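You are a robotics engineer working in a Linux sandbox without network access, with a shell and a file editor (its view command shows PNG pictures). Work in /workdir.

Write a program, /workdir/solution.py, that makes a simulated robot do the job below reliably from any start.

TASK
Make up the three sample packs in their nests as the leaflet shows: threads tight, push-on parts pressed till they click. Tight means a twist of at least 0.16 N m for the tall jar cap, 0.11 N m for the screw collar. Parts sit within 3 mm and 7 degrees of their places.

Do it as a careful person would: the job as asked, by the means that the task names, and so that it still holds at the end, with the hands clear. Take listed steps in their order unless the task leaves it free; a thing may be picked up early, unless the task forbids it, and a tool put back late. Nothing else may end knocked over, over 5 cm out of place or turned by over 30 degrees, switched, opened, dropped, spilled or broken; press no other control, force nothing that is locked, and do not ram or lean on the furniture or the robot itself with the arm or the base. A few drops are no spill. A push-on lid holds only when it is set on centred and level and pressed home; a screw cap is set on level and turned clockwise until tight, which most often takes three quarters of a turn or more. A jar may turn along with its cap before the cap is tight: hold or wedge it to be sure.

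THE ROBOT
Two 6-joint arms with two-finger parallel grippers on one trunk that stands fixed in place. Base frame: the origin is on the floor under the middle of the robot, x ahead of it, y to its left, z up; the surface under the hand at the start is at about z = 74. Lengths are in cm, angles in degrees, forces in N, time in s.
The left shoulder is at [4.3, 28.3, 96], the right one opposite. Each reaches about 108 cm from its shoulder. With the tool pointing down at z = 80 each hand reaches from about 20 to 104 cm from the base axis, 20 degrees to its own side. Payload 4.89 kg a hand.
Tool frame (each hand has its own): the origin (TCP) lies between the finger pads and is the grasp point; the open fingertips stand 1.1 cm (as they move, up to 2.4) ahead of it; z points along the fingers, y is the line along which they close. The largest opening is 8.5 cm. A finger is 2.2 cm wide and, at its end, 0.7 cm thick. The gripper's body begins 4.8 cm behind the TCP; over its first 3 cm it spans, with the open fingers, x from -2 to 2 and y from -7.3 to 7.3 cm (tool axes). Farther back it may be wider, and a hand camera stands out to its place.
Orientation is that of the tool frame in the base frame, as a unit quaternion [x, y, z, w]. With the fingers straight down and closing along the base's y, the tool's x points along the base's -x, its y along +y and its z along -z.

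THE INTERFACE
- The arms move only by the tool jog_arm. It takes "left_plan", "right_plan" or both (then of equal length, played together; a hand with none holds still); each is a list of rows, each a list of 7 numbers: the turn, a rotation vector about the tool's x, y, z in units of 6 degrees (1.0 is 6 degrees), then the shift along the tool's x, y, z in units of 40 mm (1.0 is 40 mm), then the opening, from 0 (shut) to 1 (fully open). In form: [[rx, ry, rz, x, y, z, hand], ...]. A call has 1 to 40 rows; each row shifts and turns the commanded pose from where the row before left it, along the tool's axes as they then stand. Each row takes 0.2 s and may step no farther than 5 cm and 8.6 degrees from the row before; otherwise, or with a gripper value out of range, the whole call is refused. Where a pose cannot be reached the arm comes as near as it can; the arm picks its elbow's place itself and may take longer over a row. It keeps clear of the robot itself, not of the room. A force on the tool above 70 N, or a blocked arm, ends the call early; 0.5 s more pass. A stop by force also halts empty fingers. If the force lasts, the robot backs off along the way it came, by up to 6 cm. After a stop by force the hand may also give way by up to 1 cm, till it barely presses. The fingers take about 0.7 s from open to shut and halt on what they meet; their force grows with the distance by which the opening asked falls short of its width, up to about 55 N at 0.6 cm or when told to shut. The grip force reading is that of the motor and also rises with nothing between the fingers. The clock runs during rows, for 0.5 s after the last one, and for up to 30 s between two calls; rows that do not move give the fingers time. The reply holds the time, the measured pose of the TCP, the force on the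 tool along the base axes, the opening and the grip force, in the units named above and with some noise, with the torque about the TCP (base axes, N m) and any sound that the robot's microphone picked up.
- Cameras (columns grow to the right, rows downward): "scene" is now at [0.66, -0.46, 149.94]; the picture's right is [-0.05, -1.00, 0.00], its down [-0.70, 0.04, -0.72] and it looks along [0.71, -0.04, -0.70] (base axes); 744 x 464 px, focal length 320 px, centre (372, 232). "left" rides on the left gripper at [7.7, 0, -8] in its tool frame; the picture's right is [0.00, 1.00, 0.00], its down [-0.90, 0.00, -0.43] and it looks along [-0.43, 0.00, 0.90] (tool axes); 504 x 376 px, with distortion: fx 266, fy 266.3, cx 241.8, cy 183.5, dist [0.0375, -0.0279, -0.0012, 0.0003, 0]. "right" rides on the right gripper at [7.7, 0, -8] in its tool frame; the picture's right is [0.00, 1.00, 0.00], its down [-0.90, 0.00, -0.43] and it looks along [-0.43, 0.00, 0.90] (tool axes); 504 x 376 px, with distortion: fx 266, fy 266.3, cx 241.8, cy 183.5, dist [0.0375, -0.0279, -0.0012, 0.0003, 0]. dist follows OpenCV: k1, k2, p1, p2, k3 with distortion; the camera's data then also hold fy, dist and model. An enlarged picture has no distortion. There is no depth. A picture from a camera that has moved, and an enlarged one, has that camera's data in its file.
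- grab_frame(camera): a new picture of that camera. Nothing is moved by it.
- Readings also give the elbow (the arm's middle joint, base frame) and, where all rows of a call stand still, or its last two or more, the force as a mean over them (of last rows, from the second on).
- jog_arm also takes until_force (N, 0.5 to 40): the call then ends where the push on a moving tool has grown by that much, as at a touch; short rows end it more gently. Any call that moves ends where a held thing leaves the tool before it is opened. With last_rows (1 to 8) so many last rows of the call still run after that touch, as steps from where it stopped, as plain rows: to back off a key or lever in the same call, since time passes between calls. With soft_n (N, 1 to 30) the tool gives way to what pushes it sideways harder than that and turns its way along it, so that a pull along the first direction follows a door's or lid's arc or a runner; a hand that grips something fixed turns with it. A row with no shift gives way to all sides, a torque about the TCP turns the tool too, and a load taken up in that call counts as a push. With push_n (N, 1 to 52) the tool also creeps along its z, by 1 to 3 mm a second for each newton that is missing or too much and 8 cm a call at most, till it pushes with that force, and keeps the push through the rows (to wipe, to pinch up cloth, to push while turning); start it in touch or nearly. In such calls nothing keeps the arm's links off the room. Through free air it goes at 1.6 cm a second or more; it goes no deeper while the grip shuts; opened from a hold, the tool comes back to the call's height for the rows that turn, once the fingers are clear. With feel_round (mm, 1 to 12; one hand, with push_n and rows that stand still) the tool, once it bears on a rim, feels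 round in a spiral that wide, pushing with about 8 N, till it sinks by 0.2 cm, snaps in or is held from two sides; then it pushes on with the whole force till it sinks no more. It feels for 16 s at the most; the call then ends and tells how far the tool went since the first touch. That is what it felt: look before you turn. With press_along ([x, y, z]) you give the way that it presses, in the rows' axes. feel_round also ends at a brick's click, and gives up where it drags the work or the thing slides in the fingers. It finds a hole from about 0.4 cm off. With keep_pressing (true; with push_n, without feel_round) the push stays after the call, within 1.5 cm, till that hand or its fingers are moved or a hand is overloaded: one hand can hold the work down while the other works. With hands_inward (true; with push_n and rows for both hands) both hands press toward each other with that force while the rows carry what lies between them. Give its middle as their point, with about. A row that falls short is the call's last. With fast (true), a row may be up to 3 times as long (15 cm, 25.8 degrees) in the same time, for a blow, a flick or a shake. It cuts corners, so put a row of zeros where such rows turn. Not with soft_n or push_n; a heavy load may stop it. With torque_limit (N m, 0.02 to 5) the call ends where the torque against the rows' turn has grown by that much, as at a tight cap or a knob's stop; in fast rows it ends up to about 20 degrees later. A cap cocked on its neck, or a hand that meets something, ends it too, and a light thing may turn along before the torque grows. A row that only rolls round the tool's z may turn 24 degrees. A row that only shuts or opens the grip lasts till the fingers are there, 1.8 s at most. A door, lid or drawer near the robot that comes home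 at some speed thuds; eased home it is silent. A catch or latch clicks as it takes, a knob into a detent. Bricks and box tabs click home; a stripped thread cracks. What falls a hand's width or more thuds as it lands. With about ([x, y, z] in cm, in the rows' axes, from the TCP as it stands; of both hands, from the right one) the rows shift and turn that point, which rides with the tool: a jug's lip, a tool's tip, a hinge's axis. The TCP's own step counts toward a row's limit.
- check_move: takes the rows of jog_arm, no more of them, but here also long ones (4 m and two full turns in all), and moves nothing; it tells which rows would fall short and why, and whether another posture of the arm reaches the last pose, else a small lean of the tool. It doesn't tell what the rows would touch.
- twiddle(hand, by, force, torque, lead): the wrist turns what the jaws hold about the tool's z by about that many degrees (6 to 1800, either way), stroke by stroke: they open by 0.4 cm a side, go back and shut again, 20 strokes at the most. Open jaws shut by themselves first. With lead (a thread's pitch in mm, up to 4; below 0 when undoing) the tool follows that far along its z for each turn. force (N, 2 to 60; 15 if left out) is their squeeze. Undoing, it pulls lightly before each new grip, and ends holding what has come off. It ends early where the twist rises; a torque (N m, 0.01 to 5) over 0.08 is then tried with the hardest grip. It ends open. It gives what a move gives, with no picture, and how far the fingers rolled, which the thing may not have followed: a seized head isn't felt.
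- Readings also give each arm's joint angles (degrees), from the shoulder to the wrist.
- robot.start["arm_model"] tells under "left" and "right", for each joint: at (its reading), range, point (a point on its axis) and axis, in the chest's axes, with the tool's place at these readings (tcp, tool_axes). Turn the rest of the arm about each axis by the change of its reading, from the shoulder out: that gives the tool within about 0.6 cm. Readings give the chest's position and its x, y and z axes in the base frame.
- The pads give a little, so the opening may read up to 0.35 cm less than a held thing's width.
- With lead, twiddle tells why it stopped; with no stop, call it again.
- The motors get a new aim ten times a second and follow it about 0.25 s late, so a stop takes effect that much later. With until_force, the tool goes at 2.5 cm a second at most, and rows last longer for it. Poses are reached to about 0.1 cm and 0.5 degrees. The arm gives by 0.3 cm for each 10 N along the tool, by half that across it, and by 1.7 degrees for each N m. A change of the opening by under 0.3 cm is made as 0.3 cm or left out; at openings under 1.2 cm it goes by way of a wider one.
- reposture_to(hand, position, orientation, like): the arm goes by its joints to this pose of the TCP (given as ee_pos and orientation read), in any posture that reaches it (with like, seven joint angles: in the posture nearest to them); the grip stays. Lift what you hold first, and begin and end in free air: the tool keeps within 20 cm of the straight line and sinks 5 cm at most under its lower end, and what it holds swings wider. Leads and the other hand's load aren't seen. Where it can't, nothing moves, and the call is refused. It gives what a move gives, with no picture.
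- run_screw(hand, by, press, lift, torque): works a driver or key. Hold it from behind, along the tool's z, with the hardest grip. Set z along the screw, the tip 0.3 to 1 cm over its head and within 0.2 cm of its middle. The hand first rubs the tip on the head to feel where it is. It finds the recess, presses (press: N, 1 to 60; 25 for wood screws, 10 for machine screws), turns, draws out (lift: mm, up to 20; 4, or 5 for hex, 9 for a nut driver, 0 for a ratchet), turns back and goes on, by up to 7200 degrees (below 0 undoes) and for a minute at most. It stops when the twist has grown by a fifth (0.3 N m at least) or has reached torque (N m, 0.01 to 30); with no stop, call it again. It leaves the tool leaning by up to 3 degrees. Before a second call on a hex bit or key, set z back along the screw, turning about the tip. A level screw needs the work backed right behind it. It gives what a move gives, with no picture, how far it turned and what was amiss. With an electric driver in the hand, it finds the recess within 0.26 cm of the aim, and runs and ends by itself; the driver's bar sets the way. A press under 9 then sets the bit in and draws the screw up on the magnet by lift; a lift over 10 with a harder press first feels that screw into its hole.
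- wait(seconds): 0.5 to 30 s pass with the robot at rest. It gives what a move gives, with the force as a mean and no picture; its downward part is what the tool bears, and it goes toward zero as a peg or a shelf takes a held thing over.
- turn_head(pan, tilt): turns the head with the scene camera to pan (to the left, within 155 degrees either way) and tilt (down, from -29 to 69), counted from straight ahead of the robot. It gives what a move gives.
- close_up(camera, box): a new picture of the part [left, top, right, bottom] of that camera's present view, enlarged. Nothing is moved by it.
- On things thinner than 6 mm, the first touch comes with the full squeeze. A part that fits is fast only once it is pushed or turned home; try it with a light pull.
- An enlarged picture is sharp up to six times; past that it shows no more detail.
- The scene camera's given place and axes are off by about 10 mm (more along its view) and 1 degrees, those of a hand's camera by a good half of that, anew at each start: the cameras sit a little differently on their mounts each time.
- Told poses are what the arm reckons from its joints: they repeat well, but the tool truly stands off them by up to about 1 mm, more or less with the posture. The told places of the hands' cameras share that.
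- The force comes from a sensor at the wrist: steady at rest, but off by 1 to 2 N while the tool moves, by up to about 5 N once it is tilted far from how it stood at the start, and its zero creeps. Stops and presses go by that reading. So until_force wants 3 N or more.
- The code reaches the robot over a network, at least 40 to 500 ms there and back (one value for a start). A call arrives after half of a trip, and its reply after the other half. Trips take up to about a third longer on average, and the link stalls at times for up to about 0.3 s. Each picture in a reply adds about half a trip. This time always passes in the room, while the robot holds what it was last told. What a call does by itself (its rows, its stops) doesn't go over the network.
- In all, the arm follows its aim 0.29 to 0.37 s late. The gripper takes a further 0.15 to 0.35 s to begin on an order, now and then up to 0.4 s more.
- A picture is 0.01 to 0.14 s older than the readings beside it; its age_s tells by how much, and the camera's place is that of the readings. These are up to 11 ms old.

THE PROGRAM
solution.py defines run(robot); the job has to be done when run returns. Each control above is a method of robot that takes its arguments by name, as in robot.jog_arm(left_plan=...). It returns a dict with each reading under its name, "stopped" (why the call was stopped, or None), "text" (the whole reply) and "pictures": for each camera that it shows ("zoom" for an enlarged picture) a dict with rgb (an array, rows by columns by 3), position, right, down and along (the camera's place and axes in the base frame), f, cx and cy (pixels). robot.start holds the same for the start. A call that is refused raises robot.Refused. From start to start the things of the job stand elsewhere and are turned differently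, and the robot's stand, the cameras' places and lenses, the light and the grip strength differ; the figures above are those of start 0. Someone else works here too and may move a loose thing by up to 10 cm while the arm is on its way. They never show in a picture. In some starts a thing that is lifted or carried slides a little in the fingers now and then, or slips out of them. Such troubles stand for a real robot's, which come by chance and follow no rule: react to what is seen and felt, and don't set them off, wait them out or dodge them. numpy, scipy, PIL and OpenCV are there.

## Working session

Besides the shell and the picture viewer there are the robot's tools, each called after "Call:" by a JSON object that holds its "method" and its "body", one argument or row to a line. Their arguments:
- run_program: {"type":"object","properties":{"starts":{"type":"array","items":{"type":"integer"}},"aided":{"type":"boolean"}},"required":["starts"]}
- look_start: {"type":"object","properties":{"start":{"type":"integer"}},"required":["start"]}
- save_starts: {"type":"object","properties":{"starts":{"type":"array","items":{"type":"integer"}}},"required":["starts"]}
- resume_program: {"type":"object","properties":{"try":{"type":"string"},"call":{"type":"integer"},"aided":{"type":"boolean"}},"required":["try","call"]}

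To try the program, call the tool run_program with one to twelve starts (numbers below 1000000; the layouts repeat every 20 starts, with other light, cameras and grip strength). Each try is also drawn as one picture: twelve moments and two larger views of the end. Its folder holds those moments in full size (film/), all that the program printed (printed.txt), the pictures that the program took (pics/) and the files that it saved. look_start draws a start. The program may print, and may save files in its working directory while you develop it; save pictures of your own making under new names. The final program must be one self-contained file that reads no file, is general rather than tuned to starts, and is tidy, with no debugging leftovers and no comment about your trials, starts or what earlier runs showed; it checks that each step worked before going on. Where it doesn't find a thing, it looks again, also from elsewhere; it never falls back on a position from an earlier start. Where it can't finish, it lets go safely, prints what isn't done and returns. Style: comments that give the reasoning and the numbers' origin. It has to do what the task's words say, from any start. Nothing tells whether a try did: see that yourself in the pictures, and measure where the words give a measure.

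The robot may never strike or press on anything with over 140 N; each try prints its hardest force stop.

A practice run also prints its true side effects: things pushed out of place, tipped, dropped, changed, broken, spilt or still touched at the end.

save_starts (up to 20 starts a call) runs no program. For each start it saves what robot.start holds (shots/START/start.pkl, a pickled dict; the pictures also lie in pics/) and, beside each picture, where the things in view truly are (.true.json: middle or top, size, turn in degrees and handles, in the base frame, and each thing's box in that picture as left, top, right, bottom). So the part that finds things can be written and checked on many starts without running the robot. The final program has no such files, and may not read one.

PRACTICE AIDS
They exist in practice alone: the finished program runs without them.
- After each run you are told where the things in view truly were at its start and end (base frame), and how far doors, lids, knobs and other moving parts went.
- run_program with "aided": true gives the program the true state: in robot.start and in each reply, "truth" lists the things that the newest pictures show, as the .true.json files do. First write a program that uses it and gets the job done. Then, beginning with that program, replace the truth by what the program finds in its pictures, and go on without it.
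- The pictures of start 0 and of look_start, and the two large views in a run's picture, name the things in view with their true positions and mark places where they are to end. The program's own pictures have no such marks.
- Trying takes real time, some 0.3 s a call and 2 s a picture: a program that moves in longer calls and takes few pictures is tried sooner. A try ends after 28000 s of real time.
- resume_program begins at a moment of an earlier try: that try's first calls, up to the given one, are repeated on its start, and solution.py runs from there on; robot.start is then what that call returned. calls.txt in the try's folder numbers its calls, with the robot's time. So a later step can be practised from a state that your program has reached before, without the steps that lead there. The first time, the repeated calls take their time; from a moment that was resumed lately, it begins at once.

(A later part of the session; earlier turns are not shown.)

Call:
{"method": "run_program", "body": {
  "starts": [0,1,2,3],
  "aided": true
}}

```text
start 0: the program ran to its end; ended at 1394 s after 595 calls; force stops 0; side effects: none; picture: runs/022_start0/film.png
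truly, at the start (base frame, cm): square jar middle [65.2, -4.5, 76.3], turned -47.0 degrees; refill pod middle [73.9, 32.5, 76.2], turned -28.0 degrees; sealing disc middle [97.5, 39.3, 75.0], turned -149.0 degrees; square bottle middle [94.3, -22.4, 78.0], turned 22.0 degrees; dip tube pump middle [82.9, -17.7, 79.2], turned -65.0 degrees; airless barrel middle [79.3, -39.3, 77.9], turned 155.0 degrees; follower piston middle [69.5, -13.6, 74.8], turned 4.0 degrees; tall jar cap middle [60.9, 15.8, 75.5], turned 42.0 degrees; screw collar middle [59.8, -22.8, 74.9], turned 29.0 degrees; spout head middle [86.1, -32.6, 75.0], turned 25.0 degrees; airless pump middle [72.5, -45.2, 75.8], turned 143.0 degrees; airless actuator middle [90.5, 40.4, 74.8], turned 143.0 degrees; blue overcap middle [85.5, 32.0, 75.5], turned 84.0 degrees; dip tube stand middle [82.9, -17.7, 77.6], turned -65.0 degrees
truly, at the end (base frame, cm): square jar middle [78.2, 9.3, 78.9], turned -86.0 degrees; refill pod middle [73.9, 32.5, 76.2], turned -28.0 degrees; sealing disc middle [97.5, 39.3, 75.0], turned -149.0 degrees; square bottle middle [78.5, 1.0, 79.4], turned -90.0 degrees; dip tube pump middle [93.6, 11.5, 74.8], turned 9.0 degrees; airless barrel middle [78.5, -7.6, 79.3], turned -94.0 degrees; follower piston middle [78.5, -7.6, 76.6], turned 14.0 degrees; tall jar cap middle [60.9, 15.8, 75.5], turned 42.0 degrees; screw collar middle [59.8, -22.8, 74.9], turned 29.0 degrees; spout head middle [86.1, -32.6, 75.0], turned 25.0 degrees; airless pump middle [78.5, -7.6, 84.1], turned 149.0 degrees; blue overcap middle [78.5, -7.6, 85.8], turned 41.0 degrees
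2  93.84]
433: trying again: the dip tube pump has slipped
437: trying again: the dip tube pump is not where it was
442: trying again: the dip tube pump is not where it was
447: trying again: the dip tube pump is not where it was
452: trying again: the dip tube pump is not where it was
463: DROP follower piston at [78.5  -7.67 86.96]
465: trying again: the follower piston has slipped
486: trying again: the airless pump is not where it was
496: DROP airless pump at [78.4  -7.65 88.08]
498: trying again: the airless pump has slipped
542: DROP airless actuator at [79.55 -3.64 89.42]
544: trying again: the airless actuator has slipped
580: DROP blue overcap at [78.68 -7.56 90.34]
582: trying again: the blue overcap has slipped
592: trying again: the right arm did not get where it should
595: not done: square jar, refill pod, dip tube pump, sealing disc, screw collar, tall jar cap, spout head

start 1: the program ran to its end; ended at 1701 s after 824 calls; force stops 0; side effects: none; picture: runs/022_start1/film.png
truly, at the start (base frame, cm): square jar middle [52.4, 20.0, 76.3], turned -69.0 degrees; refill pod middle [76.3, -8.7, 76.2], turned 98.0 degrees; sealing disc middle [50.6, 37.5, 75.0], turned -171.0 degrees; square bottle middle [46.5, -50.6, 78.0], turned 17.0 degrees; dip tube pump middle [81.5, -35.2, 79.2], turned -116.0 degrees; airless barrel middle [38.4, -32.1, 77.9], turned -135.0 degrees; follower piston middle [69.5, -42.5, 74.8], turned -136.0 degrees; tall jar cap middle [66.6, 13.8, 75.5], turned 99.0 degrees; screw collar middle [72.7, -18.5, 74.9], turned -65.0 degrees; spout head middle [62.8, -36.7, 75.0], turned -122.0 degrees; airless pump middle [61.7, -43.5, 75.8], turned -118.0 degrees; airless actuator middle [67.4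, 22.2, 74.8], turned -137.0 degrees; blue overcap middle [67.9, 39.0, 75.5], turned 173.0 degrees; dip tube stand middle [81.5, -35.2, 77.6], turned -116.0 degrees; leaflet middle [91.9, -8.4, 87.3], turned -89.0 degrees
truly, at the end (base frame, cm): square jar middle [63.5, -0.4, 77.7], turned -92.0 degrees; refill pod middle [63.5, -0.4, 78.2], turned -43.0 degrees; sealing disc middle [63.5, -0.4, 80.8], turned 162.0 degrees; square bottle middle [63.5, -9.0, 79.4], turned -92.0 degrees; dip tube pump middle [63.5, -9.0, 81.4], turned -107.0 degrees; airless barrel middle [63.5, -17.6, 79.3], turned -92.0 degrees; follower piston middle [63.5, -17.6, 83.6], turned -119.0 degrees; tall jar cap middle [63.5, -0.4, 80.7], turned -91.0 degrees; screw collar middle [63.5, -9.0, 83.0], turned -48.0 degrees; spout head middle [62.6, -9.0, 86.0], turned -90.0 degrees; airless pump middle [61.7, -43.5, 75.8], turned -118.0 degrees; airless actuator middle [67.4, 22.2, 74.8], turned -137.0 degrees; blue overcap middle [67.9, 39.0, 75.5], turned 173.0 degrees
en
397: DROP dip tube pump at [63.59 -8.95 93.24]
399: trying again: the dip tube pump has slipped
413: DROP follower piston at [ 63.42 -17.76  87.69]
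415: trying again: the follower piston has slipped
453: trying again: the follower piston is nowhere to be seen
484: trying again: the follower piston is nowhere to be seen
515: trying again: the follower piston is nowhere to be seen
546: trying again: the follower piston is nowhere to be seen
557: DROP sealing disc at [59.35 12.21 85.19]
559: trying again: the sealing disc has slipped
592: DROP screw collar at [ 72.79 -18.49  83.45]
594: trying again: the screw collar has slipped
687: DROP tall jar cap at [63.58 -0.44 85.95]
689: trying again: the tall jar cap has slipped
754: DROP spout head at [ 63.57 -29.1   84.52]
756: trying again: the spout head has slipped
824: not done: follower piston, airless pump, airless actuator, blue overcap

start 2: the program ran to its end; ended at 1258 s after 576 calls; force stops 0; side effects: none; picture: runs/022_start2/film.png
truly, at the start (base frame, cm): square jar middle [52.3, 42.1, 76.3], turned -100.0 degrees; refill pod middle [83.6, 45.2, 76.2], turned 175.0 degrees; sealing disc middle [63.1, 16.7, 75.0], turned 114.0 degrees; square bottle middle [70.5, -15.5, 78.0], turned 174.0 degrees; dip tube pump middle [81.9, -22.9, 79.2], turned -85.0 degrees; airless barrel middle [74.2, -41.8, 77.9], turned -127.0 degrees; follower piston middle [52.2, -5.7, 74.8], turned -21.0 degrees; tall jar cap middle [71.0, 45.7, 75.5], turned 64.0 degrees; screw collar middle [69.8, -35.0, 74.9], turned -115.0 degrees; spout head middle [61.2, -4.5, 75.0], turned 18.0 degrees; airless pump middle [86.2, -33.5, 75.8], turned -3.0 degrees; airless actuator middle [65.8, 32.6, 74.8], turned 79.0 degrees; blue overcap middle [80.8, 57.2, 75.5], turned -36.0 degrees; dip tube stand middle [81.9, -22.9, 77.6], turned -85.0 degrees
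truly, at the end (base frame, cm): square jar middle [73.5, 14.6, 77.7], turned -92.0 degrees; refill pod middle [73.5, 14.6, 78.2], turned 153.0 degrees; sealing disc middle [73.5, 14.6, 80.8], turned 113.0 degrees; square bottle middle [73.5, 6.0, 79.4], turned -91.0 degrees; airless barrel middle [73.5, -2.6, 79.3], turned -92.0 degrees; tall jar cap middle [73.5, 14.6, 80.7], turned -141.0 degrees; screw collar middle [73.5, 6.0, 83.0], turned -78.0 degrees; spout head middle [72.6, 5.9, 86.0], turned -89.0 degrees; airless pump middle [73.5, -2.6, 84.1], turned -12.0 degrees; airless actuator middle [73.5, -2.6, 85.9], turned 51.0 degrees; blue overcap middle [73.5, -2.6, 85.8], turned -80.0 degrees
er piston at [73.47 -2.59 86.73]
295: trying again: the follower piston has slipped
309: DROP sealing disc at [73.46 14.52 85.22]
311: trying again: the sealing disc has slipped
327: DROP screw collar at [73.54  6.02 89.31]
329: trying again: the screw collar has slipped
409: DROP airless pump at [73.47 -2.69 88.26]
411: trying again: the airless pump has slipped
420: trying again: the right arm did not get where it should
433: DROP tall jar cap at [73.33 14.5  85.82]
435: trying again: the tall jar cap has slipped
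495: DROP spout head at [68.14  1.76 84.99]
497: trying again: the spout head has slipped
535: DROP airless actuator at [73.64 -2.73 89.23]
537: trying again: the airless actuator has slipped
560: DROP blue overcap at [73.49 -2.64 90.4 ]
562: trying again: the blue overcap has slipped
573: trying again: the right arm did not get where it should
576: all three packs are made up

start 3: the program ran to its end; ended at 1908 s after 887 calls; force stops 0; side effects: none; picture: runs/022_start3/film.png
truly, at the start (base frame, cm): square jar middle [87.8, 27.8, 76.3], turned 150.0 degrees; refill pod middle [53.3, -7.5, 76.2], turned 10.0 degrees; sealing disc middle [75.6, 15.4, 75.0], turned -35.0 degrees; square bottle middle [54.8, -35.7, 78.0], turned 40.0 degrees; dip tube pump middle [78.0, -39.9, 79.2], turned -51.0 degrees; airless barrel middle [87.6, -33.1, 77.9], turned 179.0 degrees; follower piston middle [87.7, -55.8, 74.8], turned -163.0 degrees; tall jar cap middle [62.6, 33.6, 75.5], turned -24.0 degrees; screw collar middle [64.5, -8.3, 74.9], turned -172.0 degrees; spout head middle [64.6, -1.9, 75.0], turned 11.0 degrees; airless pump middle [81.0, -48.5, 75.8], turned 60.0 degrees; airless actuator middle [59.4, -5.3, 74.8], turned -73.0 degrees; blue overcap middle [80.9, -12.4, 75.5], turned -177.0 degrees; dip tube stand middle [78.0, -39.9, 77.6], turned -51.0 degrees
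truly, at the end (base frame, cm): square jar middle [73.5, -0.4, 77.7], turned -92.0 degrees; refill pod middle [73.5, -0.4, 78.2], turned 9.0 degrees; sealing disc middle [73.5, -0.4, 80.7], turned -50.0 degrees; square bottle middle [64.7, -4.0, 75.9], turned -159.0 degrees; airless barrel middle [73.5, -17.6, 79.3], turned -73.0 degrees; tall jar cap middle [73.5, -0.4, 80.7], turned 134.0 degrees; screw collar middle [63.4, -0.6, 75.9], turned -159.0 degrees; spout head middle [72.3, -9.1, 76.6], turned -91.0 degrees; airless pump middle [73.5, -17.6, 84.1], turned 73.0 degrees; airless actuator middle [73.5, -17.6, 85.9], turned -87.0 degrees; blue overcap middle [73.5, -17.6, 85.8], turned -178.0 degrees
0.3  84.52]
410: trying again: the sealing disc has slipped
423: DROP screw collar at [73.52 -8.93 90.08]
425: trying again: the screw collar has slipped
510: DROP airless pump at [ 73.57 -17.6   87.27]
536: trying again: the airless pump does not go onto its seat
594: DROP tall jar cap at [73.73 -0.28 85.69]
596: trying again: the tall jar cap has slipped
660: DROP spout head at [73.59 -8.93 90.12]
662: trying again: the spout head has slipped
740: trying again: the spout head is nowhere to be seen
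773: trying again: the spout head is nowhere to be seen
806: trying again: the spout head is nowhere to be seen
839: trying again: the spout head is nowhere to be seen
851: DROP airless actuator at [ 73.54 -17.62  89.17]
853: trying again: the airless actuator has slipped
875: DROP blue overcap at [ 73.55 -17.52  91.09]
877: trying again: the blue overcap has slipped
887: not done: spout head
```

```bash
cd /workdir; grep -v "measure ->" runs/022_start0/trace.txt | sed -n '14,75p' | cut -c1-210
```

```text
      spout head at [ 85.37 -32.39  75.  ] yaw 120 tilt 0 ERR [-0.73  0.21  0.  ] yaw 5 truetilt 0
      airless actuator at [90.57 39.67 74.81] yaw 0 tilt 0 ERR [ 0.07 -0.73  0.02] yaw 127 truetilt 0
      blue overcap at [85.55 31.5  75.55] yaw 0 tilt 0 ERR [ 0.05 -0.5   0.05] yaw -174 truetilt 0
[  35   67.0] fit =========== square jar
[  38   79.9]   look_round -> True square jar at [65.18 -4.47 76.36] yaw 44 tilt 0 ERR [-0.02  0.03  0.06] yaw 1 truetilt 0
[  40   83.5]   find_front -> square jar at [65.2  -4.49 76.29] yaw 43 tilt 0 ERR [-0.    0.01 -0.01] yaw -0 truetilt 0
[  40   83.5]   plan -> right final=True pick yaw 43 slant 0 put yaw -0 slant 0 tilt 0 open 6.8 goal [78.56  9.59 75.4 ]
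[  44   90.0]     jog 6 {'until_force': 8} z 78.2 F [-0.2, 0.0, 0.5] Tz 0.0 gap 6.85  
[  46   93.3]   take -> square jar at [65.22 -4.5  76.3 ] yaw 43 tilt 0 ERR [ 0.02  0.   -0.1 ] yaw -0 truetilt 0 gap 5.19 hold [-0.   -0.01  4.3   0.13  0.3  -0.02]
[  48   96.9]     check_hold -> True square jar at [78.59  9.64 80.66] yaw 0 tilt 0 ERR [-0.01 -0.06 -0.04] yaw 0 truetilt 0 hold [-0.03 -0.03  4.26]
[  48   96.9]   line_up -> [-0.06 -0.01  0.  ]
DROP square jar at [78.53  9.67 82.57]
trying again: the square jar has slipped
[  52  103.8]     jog 4 {} z 86.69 F [-0.6, 0.1, -0.2] Tz -0.01 gap 0.0 stopped in row 3 (right hand): the held thing left the tool; the comma 
trying again: the right arm did not get where it should
[  58  119.8]   look_at_seat -> False square jar at [78.91  9.99 82.45] yaw 0 tilt 1 ERR [0.71 0.69 3.55] yaw -4 truetilt 30 off seat [0.52 4.7  1.06 0.56]
[  66  138.6]     study -> False square jar at [78.49  8.36 76.6 ] yaw -15 tilt 90 ERR [ 0.29 -0.94 -2.3 ] yaw -19 truetilt 30
[  66  138.6]   look_round -> False square jar at [78.49  8.36 76.6 ] yaw -15 tilt 90 ERR [ 0.29 -0.94 -2.3 ] yaw -19 truetilt 30
[  82  175.1]     study -> False square jar at [78.51 10.07 76.35] yaw 0 tilt 180 ERR [ 0.31  0.77 -2.55] yaw -4 truetilt 30
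[  82  175.1]   look_round -> False square jar at [78.51 10.07 76.35] yaw 0 tilt 180 ERR [ 0.31  0.77 -2.55] yaw -4 truetilt 30
[  84  189.7]   look_round -> False square jar: none
[  92  207.1]     study -> False square jar at [77.54  7.77 76.6 ] yaw -60 tilt 90 ERR [-0.66 -1.53 -2.3 ] yaw -64 truetilt 30
[  92  207.1]   look_round -> False square jar at [77.54  7.77 76.6 ] yaw -60 tilt 90 ERR [-0.66 -1.53 -2.3 ] yaw -64 truetilt 30
[  94  222.0]   look_round -> False square jar: none
[  96  226.9]   look_round -> False square jar: none
[  98  230.2]   look_round -> False square jar: none
[ 100  233.7]   look_round -> False square jar: none
[ 103  242.6]   look_round -> False square jar: none
[ 105  246.0]   look_round -> False square jar: none
[ 107  249.7]   look_round -> False square jar: none
[ 109  254.3]   look_round -> False square jar: none
[ 111  257.8]   look_round -> False square jar: none
[ 113  261.2]   look_round -> False square jar: none
trying again: the square jar is nowhere to be seen
[ 129  287.8]     study -> False square jar at [78.47 10.04 76.35] yaw 0 tilt 180 ERR [ 0.27  0.74 -2.55] yaw -4 truetilt 30
[ 129  287.8]   look_round -> False square jar at [78.47 10.04 76.35] yaw 0 tilt 180 ERR [ 0.27  0.74 -2.55] yaw -4 truetilt 30
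[ 131  300.9]   look_round -> False square jar: none
[ 139  318.1]     study -> True square jar at [78.24  9.32 78.92] yaw 85 tilt 31 ERR [0.04 0.02 0.02] yaw 81 truetilt 30
[ 139  318.1]   look_round -> True square jar at [78.24  9.32 78.92] yaw 85 tilt 31 ERR [0.04 0.02 0.02] yaw 81 truetilt 30
[ 147  347.9]     study -> False square jar at [78.5  10.05 76.35] yaw 0 tilt 180 ERR [ 0.3   0.75 -2.55] yaw -4 truetilt 30
[ 147  347.9]   look_round -> False square jar at [78.5  10.05 76.35] yaw 0 tilt 180 ERR [ 0.3   0.75 -2.55] yaw -4 truetilt 30
[ 149  361.7]   look_round -> False square jar: none
[ 151  366.4]   look_round -> False square jar: none
[ 153  369.8]   look_round -> False square jar: none
[ 155  373.1]   look_round -> False square jar: none
[ 158  381.9]   look_round -> False square jar: none
[ 160  385.3]   look_round -> False square jar: none
[ 162  389.0]   look_round -> False square jar: none
[ 164  393.6]   look_round -> False square jar: none
[ 166  397.0]   look_round -> False square jar: none
[ 168  400.4]   look_round -> False square jar: none
trying again: the square jar is nowhere to be seen
[ 184  427.3]     study -> False square jar at [78.53 10.05 76.35] yaw 0 tilt 180 ERR [ 0.33  0.75 -2.55] yaw -4 truetilt 30
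[ 184  427.3]   look_round -> False square jar at [78.53 10.05 76.35] yaw 0 tilt 180 ERR [ 0.33  0.75 -2.55] yaw -4 truetilt 30
[ 186  440.2]   look_round -> False square jar: none
[ 194  457.2]     study -> False square jar at [77.33  8.23 76.6 ] yaw -75 tilt 90 ERR [-0.87 -1.07 -2.3 ] yaw -79 truetilt 30
[ 194  457.2]   look_round -> False square jar at [77.33  8.23 76.6 ] yaw -75 tilt 90 ERR [-0.87 -1.07 -2.3 ] yaw -79 truetilt 30
[ 196  472.2]   look_round -> False square jar: none
[ 198  477.1]   look_round -> False square jar: none
[ 200  480.5]   look_round -> False square jar: none
[ 202  483.9]   look_round -> False square jar: none
[ 205  492.7]   look_round -> False square jar: none
```

View /workdir/runs/022_start0/film.png

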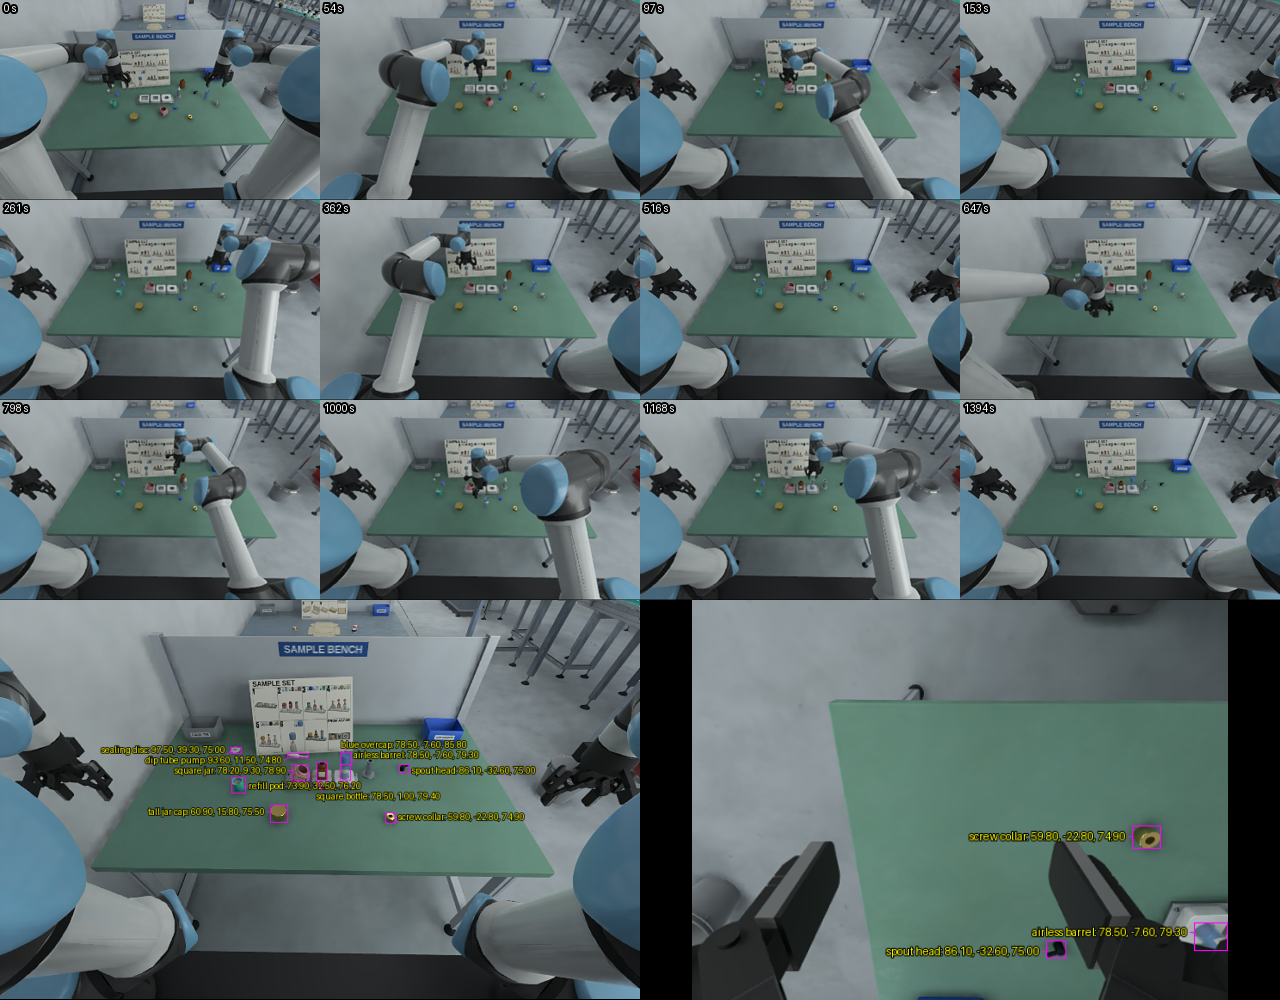

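```bash
cd /workdir && awk '/=========== dip tube/{p=1} p' runs/022_start0/trace.txt | sed -n '1,62p' | cut -c1-200 | grep -v "jog [0-9]* {'until"; echo; tail -22 runs/022_start0/trace.txt | cut -c1-230
```

```text
[ 421 1039.2] fit =========== dip tube pump
[ 423 1043.0]     measure -> share 0.97 moved [-0.   -0.03  0.02] [0. 0. 0.]
[ 423 1043.0]   look_round -> True dip tube pump at [ 82.84 -17.66  79.22] yaw 0 tilt 0 ERR [-0.06  0.04  0.02] yaw -25 truetilt 0
[ 423 1043.0]   plan -> right final=True pick yaw 0 slant 0 put yaw 15 slant 0 tilt 0 open 2.9 goal [78.54  0.99 76.9 ]
[ 425 1047.0]     measure -> share 0.97 moved [ 0.06  0.02 -0.05] [ 0. -0.  0.]
[ 429 1053.0]   take -> dip tube pump at [ 82.9  -17.63  79.17] yaw 0 tilt 0 ERR [-0.   -0.03 -0.03] yaw -25 truetilt 0 gap 1.27 hold [-0.03  0.    9.43 -0.   -0.23 -0.11]
DROP dip tube pump at [ 81.16 -10.22  93.84]
trying again: the dip tube pump has slipped
[ 435 1062.7]     measure -> share 0.69 moved [-0.57  0.   -0.03] [ 0. -0.  0.]
[ 435 1062.7]   look_round -> True dip tube pump at [ 82.31 -17.63  79.17] yaw 0 tilt 0 ERR [-11.29 -29.13   4.37] yaw -99 truetilt 82
[ 435 1062.7]   plan -> right final=True pick yaw 0 slant 0 put yaw 15 slant 0 tilt 0 open 2.9 goal [78.54  0.99 76.9 ]
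[ 437 1067.4]     measure -> share 0.44 moved [-0.17 -0.05 -0.02] [-0. -0. -0.]
trying again: the dip tube pump is not where it was
[ 440 1071.7]     measure -> share 0.67 moved [-0.59 -0.02 -0.03] [ 0. -0.  0.]
[ 440 1071.7]   look_round -> True dip tube pump at [ 82.3  -17.64  79.17] yaw 0 tilt 0 ERR [-11.3  -29.14   4.37] yaw -99 truetilt 82
[ 440 1071.7]   plan -> right final=True pick yaw 0 slant 0 put yaw 15 slant 0 tilt 0 open 2.9 goal [78.54  0.99 76.9 ]
[ 442 1075.8]     measure -> share 0.38 moved [-0.14 -0.03  0.04] [ 0.  0. -0.]
trying again: the dip tube pump is not where it was
[ 445 1081.0]     measure -> share 0.65 moved [-0.6  -0.03 -0.03] [ 0. -0. -0.]
[ 445 1081.0]   look_round -> True dip tube pump at [ 82.28 -17.64  79.17] yaw -0 tilt 0 ERR [-11.32 -29.14   4.37] yaw -99 truetilt 82
[ 445 1081.0]   plan -> right final=True pick yaw -0 slant 0 put yaw 15 slant 0 tilt 0 open 2.9 goal [78.54  0.99 76.9 ]
[ 447 1085.5]     measure -> share 0.38 moved [-0.09 -0.06 -0.01] [-0. -0.  0.]
trying again: the dip tube pump is not where it was
[ 450 1089.8]     measure -> share 0.64 moved [-0.62 -0.02 -0.03] [ 0. -0.  0.]
[ 450 1089.8]   look_round -> True dip tube pump at [ 82.3  -17.62  79.17] yaw 0 tilt 0 ERR [-11.3  -29.12   4.37] yaw -99 truetilt 82
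[ 450 1089.8]   plan -> right final=True pick yaw 0 slant 0 put yaw 15 slant 0 tilt 0 open 2.9 goal [78.54  0.99 76.9 ]
[ 452 1093.8]     measure -> share 0.41 moved [-0.16 -0.03  0.  ] [ 0. -0.  0.]
trying again: the dip tube pump is not where it was
[ 452 1093.8] fit -> dip tube pump fitted=False
[ 452 1093.8] fit =========== follower piston
[ 454 1097.1]     measure -> share 0.94 moved [ 0.03 -0.02 -0.  ] [-0. -0.  0.]
[ 454 1097.1]   look_round -> True follower piston at [ 69.56 -13.59  74.8 ] yaw 0 tilt 0 ERR [ 0.06  0.01 -0.  ] yaw -94 truetilt 0
[ 454 1097.1]   plan -> right final=True pick yaw 0 slant 0 put yaw 15 slant 0 tilt 0 open 4.2 goal [78.52 -7.61 75.8 ]
[ 456 1101.2]     measure -> share 1.00 moved [-0.08  0.02  0.05] [ 0. -0. -0.]
[ 459 1106.1]   take -> follower piston at [ 69.48 -13.58  74.85] yaw -0 tilt 0 ERR [-0.02  0.02  0.05] yaw -94 truetilt 0 gap 2.65 hold [-0.04  0.    3.12 -0.   -0.11 -0.  ]
[ 461 1109.1]       measure -> share 0.97 moved [-0.   -0.02 -0.06] [ 0.   -0.01  0.  ]
[ 461 1109.1]       measure -> share 0.97 moved [ 0.02 -0.01 -0.07] [ 0.26 -0.97  0.  ]
[ 461 1109.1]     check_hold -> True follower piston at [78.52 -7.58 85.18] yaw 15 tilt 0 ERR [-0.08  0.02 -0.02] yaw -93 truetilt 0 hold [-0.03 -0.02  3.18]
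[ 461 1109.1]     measure -> share 0.80 moved [-0.01  0.01  0.02] [0. 0. 0.]
[ 461 1109.1]   line_up -> [-0.01  0.01  0.  ]
DROP follower piston at [78.5  -7.67 86.96]
trying again: the follower piston has slipped
[ 468 1120.1]     measure -> share 0.25 moved [-0.02 -0.02  0.01] [ 0.05 -0.04 -0.  ]
[ 468 1120.1]     measure -> share 0.88 moved [-0.15  0.02  0.29] [-0.01 -0.21  0.  ]
[ 468 1120.1]   look_at_seat -> True follower piston at [78.36 -7.59 83.59] yaw 15 tilt 0 ERR [-0.04  0.01  0.19] yaw -102 truetilt 17 off seat [0.16 6.99 0.21 0.  ]
[ 468 1120.1]   plan -> right final=True pick yaw 15 slant 0 put yaw 15 slant 0 tilt 0 open 4.2 goal [78.52 -7.61 75.8 ]
[ 470 1124.3]     measure -> share 0.72 moved [ 0.12 -0.01 -0.23] [-3.34 -3.23 -0.  ]
[ 474 1129.5]   take -> follower piston at [78.44 -7.55 83.36] yaw 15 tilt 5 ERR [ 0.04  0.05 -0.04] yaw -102 truetilt 18 gap 2.67 hold [ 0.02  0.    3.06 -0.02  0.    0.12]
[ 476 1131.9]       measure -> share 0.57 moved [ 0.03  0.   -0.03] [-0.  0.  0.]
[ 476 1131.9]       measure -> share 0.94 moved [ 0.36  0.05 -0.4 ] [ 0.4  -1.48 -0.  ]
[ 476 1131.9]     check_hold -> True follower piston at [78.85 -7.54 84.83] yaw 15 tilt 1 ERR [ 0.35  0.06 -0.37] yaw -101 truetilt 13 hold [-0.34 -0.04  3.46]
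[ 476 1131.9]     measure -> share 0.77 moved [ 0.02 -0.02  0.02] [0. 0. 0.]
[ 476 1131.9]   line_up -> [ 0.02 -0.02  0.  ]
[ 478 1135.6]   insert -> True left [ 0.03 -0.02  6.38]
[ 482 1140.6]     measure -> share 1.00 moved [-0.04 -0.03 -0.05] [ 0.08 -0.09  0.  ]
[ 482 1140.6]   look_at_seat -> True follower piston at [78.48 -7.64 76.55] yaw 14 tilt 0 ERR [-0.02 -0.04 -0.05] yaw -91 truetilt 0 off seat [ 0.05 -0.05  0.12  0.  ]
[ 482 1140.6] fit -> follower piston fitted=True
[ 482 1140.6] fit =========== airless pump

[ 575 1347.0]     jog 6 {'until_force': 8} z 77.18 F [0.4, 0.3, -0.4] Tz 0.01 gap 5.12  
[ 576 1348.5]   take -> blue overcap at [85.49 32.06 75.59] yaw -0 tilt 0 ERR [-0.01  0.06 -0.01] yaw -174 truetilt 0 gap 3.44 hold [ 0.01  0.    3.14 -0.   -0.34 -0.11]
[ 578 1352.9]       measure -> share 1.00 moved [ 0.   -0.01 -0.02] [ 0.    0.01 -0.  ]
[ 578 1352.9]       measure -> share 1.00 moved [-0.   -0.   -0.05] [ 0.88  1.51 -0.  ]
[ 578 1352.9]     check_hold -> True blue overcap at [78.54 -7.66 89.61] yaw -30 tilt 0 ERR [0.04 0.04 0.01] yaw -172 truetilt 0 hold [-0.   -0.01  3.16]
[ 578 1352.9]     measure -> share 0.75 moved [0.09 0.03 0.  ] [ 0. -0. -0.]
[ 578 1352.9]   line_up -> [0.09 0.03 0.  ]
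DROP blue overcap at [78.68 -7.56 90.34]
trying again: the blue overcap has slipped
[ 585 1364.9]     measure -> share 0.93 moved [ 0.06 -0.01  0.13] [-0.15 -0.84  0.  ]
[ 585 1364.9]   look_at_seat -> True blue overcap at [78.55 -7.62 85.88] yaw -30 tilt 1 ERR [ 0.05 -0.02 -0.02] yaw -161 truetilt 0 off seat [0.04 0.13 0.85 0.  ]
[ 585 1364.9]   press_top blue overcap
[ 588 1378.3]     jog 5 {'until_force': 5} z 89.83 F [0.1, -0.7, 0.4] Tz 0.01 gap 0.0 stopped in row 5 (right hand): the force on the tool changed by as muc 
[ 589 1380.6]       jog 8 {'push_n': 20} z 89.76 F [-0.3, -0.6, 19.8] Tz 0.02 gap 0.0  
[ 590 1382.9]       jog 8 {'push_n': 35} z 89.6 F [-2.6, -0.6, 34.3] Tz 0.02 gap 0.0  ['heard: snap']
[ 590 1382.9]     press -> True
[ 591 1384.0]   press_top -> True
trying again: the right arm did not get where it should
[ 594 1388.8]     measure -> share 0.92 moved [0.03 0.   0.02] [ 0.04 -0.98  0.  ]
[ 594 1388.8]   look_at_seat -> True blue overcap at [78.52 -7.61 85.77] yaw -30 tilt 1 ERR [ 0.02 -0.01 -0.03] yaw -161 truetilt 0 off seat [0.01 0.02 0.98 0.  ]
[ 594 1388.8] fit -> blue overcap fitted=True
not done: square jar, refill pod, dip tube pump, sealing disc, screw collar, tall jar cap, spout head
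```

```bash
cd /workdir && awk '/=========== follower/{p=1} p' runs/022_start1/trace.txt | sed -n '8,34p' | cut -c1-200; echo ------; grep -v "measure ->" runs/022_start3/trace.txt | awk '/=========== square bottle/{p=1} p' | grep -v "until_force.*  $" | cut -c1-200 | sed -n '1,60p'
```

```text
[ 412  920.5]       measure -> share 0.97 moved [-0.01  0.02 -0.01] [ 0.   -0.01  0.  ]
[ 412  920.5]       measure -> share 0.97 moved [ 0.04  0.03 -0.05] [ 0.48 -1.89  0.01]
[ 412  920.5]     check_hold -> True follower piston at [ 63.46 -17.73  85.42] yaw 14 tilt 0 ERR [-0.04 -0.03  0.02] yaw 46 truetilt 0 hold [-0.04  0.03  3.07]
[ 412  920.5]     measure -> share 0.70 moved [0.17 0.07 0.  ] [ 0.  0. -0.]
[ 412  920.5]   line_up -> [0.17 0.07 0.  ]
DROP follower piston at [ 63.42 -17.76  87.69]
trying again: the follower piston has slipped
[ 418  930.1]     measure -> share 0.04 moved [ 0.01 -0.01  0.  ] [ 0.03  0.03 -0.  ]
[ 418  930.1]     measure -> share 0.44 moved [0.2  0.05 0.32] [-0.11  0.39  0.  ]
[ 418  930.1]     measure -> share 0.46 moved [ 0.15  0.1  -0.15] [-0.25  0.39 -0.  ]
[ 418  930.1]     measure -> share 0.00 moved [-0.76 -0.13 -0.14] [-0.95 -5.85 -0.  ]
[ 418  930.1]     measure -> share 0.56 moved [0.26 0.33 0.86] [ 6.84 -4.7   0.  ]
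[ 418  930.1]     measure -> share 0.50 moved [ 0.21  0.04 -0.28] [-0.51  0.11  0.  ]
[ 420  933.8]     measure -> share 0.10 moved [ 0.02  0.04 -0.01] [-0.11  0.05  0.  ]
[ 420  933.8]     measure -> share 0.46 moved [0.12 0.02 0.32] [-0.08  0.19 -0.  ]
[ 420  933.8]     measure -> share 0.48 moved [ 0.07  0.08 -0.16] [-0.22  0.19  0.  ]
[ 420  933.8]     measure -> share 0.17 moved [-0.36  0.32 -0.04] [-0.87 -0.94  0.  ]
[ 420  933.8]     measure -> share 0.46 moved [0.05 0.06 0.46] [-0.92  1.08 -0.  ]
[ 420  933.8]     measure -> share 0.46 moved [ 0.05  0.07 -0.22] [-0.61  0.76 -0.  ]
[ 420  933.8]   look_at_seat -> False follower piston at [ 63.46 -17.73  85.42] yaw 14 tilt 0 ERR [-0.04 -0.13  1.82] yaw 43 truetilt 49 off seat [0.11 8.82 0.21 0.  ]
[ 422  937.6]   look_round -> False follower piston at [ 63.46 -17.73  74.8 ] yaw 0 tilt 0 ERR [-0.04 -0.13 -8.8 ] yaw 29 truetilt 49
[ 432  949.4]   look_round -> False follower piston: none
[ 434  952.9]   look_round -> False follower piston: none
[ 436  957.3]   look_round -> False follower piston: none
[ 438  961.8]   look_round -> False follower piston: none
[ 440  965.3]   look_round -> False follower piston: none
[ 442  968.9]   look_round -> False follower piston: none
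------
[  83  194.7] fit =========== square bottle
[  86  203.8]   look_round -> True square bottle at [ 54.88 -35.71  77.97] yaw 39 tilt 0 ERR [ 0.08 -0.01 -0.03] yaw -91 truetilt 0
[  90  213.2]   find_front -> square bottle at [ 54.83 -35.72  78.01] yaw 129 tilt 0 ERR [ 0.03 -0.02  0.01] yaw -1 truetilt 0
[  90  213.2]   plan -> right final=True pick yaw 129 slant 0 put yaw -0 slant 0 tilt 0 open 5.4 goal [73.55 -8.91 75.4 ]
[  96  224.7]   take -> square bottle at [ 54.82 -35.75  78.03] yaw 129 tilt 0 ERR [ 0.02 -0.05  0.03] yaw -0 truetilt 0 gap 3.81 hold [ 0.06 -0.01  6.83  0.04  0.36 -0.01]
DROP square bottle at [ 64.72 -21.67  86.77]
trying again: the square bottle has slipped
[ 108  254.5]     study -> True square bottle at [ 61.55 -28.73  75.89] yaw -43 tilt 90 ERR [ 0.05  0.07 -0.01] yaw -178 truetilt 90
[ 108  254.5]   look_round -> True square bottle at [ 61.55 -28.73  75.89] yaw -43 tilt 90 ERR [ 0.05  0.07 -0.01] yaw -178 truetilt 90
[ 108  254.5]   plan -> right final=False pick yaw -134 slant 35 put yaw -90 slant 55 tilt 0 open 5.4 goal [ 60. -27.  74.]
[ 113  274.6]   take -> square bottle at [ 61.53 -28.75  75.9 ] yaw -42 tilt 92 ERR [-0.07  0.05  0.  ] yaw -92 truetilt 90 gap 3.81 hold [  2.76  -0.02   4.27 -42.98  43.28 -82.51]
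[ 113  274.6]   set_down [ 60. -27.  74.] tilt 0
[ 115  280.9]     check_hold -> True square bottle at [ 59.99 -27.01  80.02] yaw -0 tilt 1 ERR [-0.01 -0.01  0.02] yaw 1 truetilt 2 hold [2.76 0.03 4.29]
[ 117  285.0]     jog 11 {'until_force': 4} z 78.76 F [-1.6, 1.1, 1.2] Tz 0.15 gap 3.81 stopped in row 7 (right hand): the force on the tool changed by as muc 
[ 121  294.7]   look_round -> True square bottle at [ 60.   -27.11  78.01] yaw -2 tilt 0 ERR [-0.   -0.01  0.01] yaw -1 truetilt 0
[ 123  298.4]   find_front -> square bottle at [ 60.   -27.08  77.95] yaw -2 tilt 0 ERR [ 0.    0.02 -0.05] yaw -1 truetilt 0
[ 123  298.4]   plan -> right final=True pick yaw -2 slant 0 put yaw -0 slant 0 tilt 0 open 5.4 goal [73.55 -8.91 75.4 ]
[ 132  313.0]   take -> square bottle at [ 59.93 -27.06  78.03] yaw -2 tilt 0 ERR [-0.07 -0.06  0.03] yaw -1 truetilt 0 gap 3.81 hold [ 0.04  0.01  6.82 -0.12 -0.11  0.3 ]
[ 134  316.5]     check_hold -> True square bottle at [73.69 -8.95 82.2 ] yaw -0 tilt 0 ERR [-0.01  0.05 -0.1 ] yaw -0 truetilt 0 hold [-0.05  0.03  6.9 ]
[ 134  316.5]   line_up -> [-0.07 -0.07  0.  ]
[ 139  325.3]     jog 10 {'until_force': 5} z 82.26 F [0.6, 0.3, 1.3] Tz -0.01 gap 3.81 stopped in row 10 (right hand): the force on the tool changed by as mu 
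[ 139  325.3]   insert -> True left [ 0.05  0.04 -0.04]
[ 143  331.4]   look_at_seat -> True square bottle at [73.62 -9.01 79.31] yaw -1 tilt 1 ERR [ 0.12 -0.01 -0.09] yaw -1 truetilt 0 off seat [ 0.12 -0.09  1.31  1.04]
[ 143  331.4] fit -> square bottle fitted=True
[ 143  331.4] fit =========== airless barrel
[ 145  335.8]   look_round -> True airless barrel at [ 87.56 -33.1   77.89] yaw -0 tilt 0 ERR [-0.04 -0.   -0.01] yaw 91 truetilt 0
[ 149  344.6]   find_front -> airless barrel at [ 87.59 -33.07  77.91] yaw -91 tilt 0 ERR [-0.01  0.03  0.01] yaw -0 truetilt 0
[ 149  344.6]   plan -> right final=True pick yaw -91 slant 0 put yaw -0 slant 0 tilt 0 open 5.0 goal [ 73.54 -17.51  75.4 ]
[ 154  353.8]   take -> airless barrel at [ 87.59 -33.09  77.83] yaw -91 tilt 0 ERR [ 0.09  0.01 -0.07] yaw -0 truetilt 0 gap 3.4 hold [-0.02  0.    7.34 -0.   -0.    0.35]
DROP airless barrel at [ 79.14 -23.77  85.79]
trying again: the airless barrel has slipped
[ 160  366.4]   look_round -> False airless barrel at [ 79.17 -23.77  77.9 ] yaw 0 tilt 0 ERR [-9.33 -3.67  2.2 ] yaw 102 truetilt 90
[ 170  381.1]   look_round -> False airless barrel at [ 87.95 -20.28  75.7 ] yaw 165 tilt 90 ERR [-0.55 -0.18  0.  ] yaw -93 truetilt 90
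[ 173  391.0]   look_round -> False airless barrel: none
[ 175  395.0]   look_round -> False airless barrel: none
[ 177  399.0]   look_round -> False airless barrel: none
[ 179  404.1]   look_round -> False airless barrel: none
[ 181  408.0]   look_round -> False airless barrel: none
[ 183  411.9]   look_round -> False airless barrel: none
[ 186  421.2]   look_round -> False airless barrel: none
[ 188  425.1]   look_round -> False airless barrel: none
[ 196  446.8]     study -> True airless barrel at [ 88.52 -20.08  75.67] yaw 172 tilt 90 ERR [ 0.02  0.02 -0.03] yaw -86 truetilt 90
[ 196  446.8]   look_round -> True airless barrel at [ 88.52 -20.08  75.67] yaw 172 tilt 90 ERR [ 0.02  0.02 -0.03] yaw -86 truetilt 90
[ 204  475.4]     study -> True airless barrel at [ 88.53 -20.09  75.69] yaw 171 tilt 90 ERR [ 0.03  0.01 -0.01] yaw -87 truetilt 90
[ 204  475.4]   look_round -> True airless barrel at [ 88.53 -20.09  75.69] yaw 171 tilt 90 ERR [ 0.03  0.01 -0.01] yaw -87 truetilt 90
[ 204  475.4]   plan -> right final=False pick yaw 168 slant 48 put yaw -60 slant 48 tilt 90 open 8.5 goal [ 69.38 -31.05  75.7 ]
[ 209  499.0]   take -> airless barrel at [ 88.55 -20.1   75.67] yaw 171 tilt 89 ERR [-0.05  0.   -0.03] yaw -87 truetilt 90 gap 7.83 hold [  0.1    3.9    1.37 -83.91 -38.86 -39.59]
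[ 209  499.0]   set_down [ 69.38 -31.05  75.7 ] tilt 90
[ 212  512.3]     check_hold -> True airless barrel at [ 65.97 -32.87  77.71] yaw -58 tilt 90 ERR [-0.03  0.03  0.01] yaw -88 truetilt 91 hold [0.11 3.92 1.39]
[ 214  516.6]     jog 9 {'until_force': 4} z 76.61 F [1.8, -1.4, 1.2] Tz -0.01 gap 7.83 stopped in row 8 (right hand): the force on the tool changed by as muc 
[ 224  538.4]     study -> True airless barrel at [ 65.92 -33.12  75.72] yaw -59 tilt 90 ERR [ 0.02 -0.02  0.02] yaw -88 truetilt 90
[ 224  538.4]   look_round -> True airless barrel at [ 65.92 -33.12  75.72] yaw -59 tilt 90 ERR [ 0.02 -0.02  0.02] yaw -88 truetilt 90
[ 224  538.4]   plan -> right final=False pick yaw -150 slant 35 put yaw -90 slant 55 tilt 0 open 5.0 goal [ 60. -27.  74.]
[ 229  554.5]   take -> airless barrel at [ 65.91 -33.11  75.66] yaw -59 tilt 90 ERR [ 0.01 -0.01 -0.04] yaw -88 truetilt 90 gap 3.32 hold [  3.15  -0.04   4.21 -42.76  43.47 -82.31]
[ 229  554.5]   set_down [ 60. -27.  74.] tilt 0
[ 231  560.9]     check_hold -> True airless barrel at [ 60.03 -27.03  79.92] yaw 0 tilt 0 ERR [ 0.03 -0.03  0.02] yaw -80 truetilt 0 hold [3.14 0.   4.28]
[ 233  565.1]     jog 12 {'until_force': 4} z 79.04 F [-0.7, 1.0, 1.2] Tz 0.13 gap 3.32 stopped in row 7 (right hand): the force on the tool changed by as muc 
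[ 237  574.6]   look_round -> True airless barrel at [ 59.94 -27.01  77.88] yaw 0 tilt 0 ERR [ 0.04 -0.01 -0.02] yaw -79 truetilt 0
[ 241  582.9]   find_front -> airless barrel at [ 59.92 -26.91  77.91] yaw 78 tilt 0 ERR [0.02 0.09 0.01] yaw -1 truetilt 0
[ 241  582.9]   plan -> right final=True pick yaw 93 slant 0 put yaw 15 slant 0 tilt 0 open 5.0 goal [ 73.54 -17.51  75.4 ]
```

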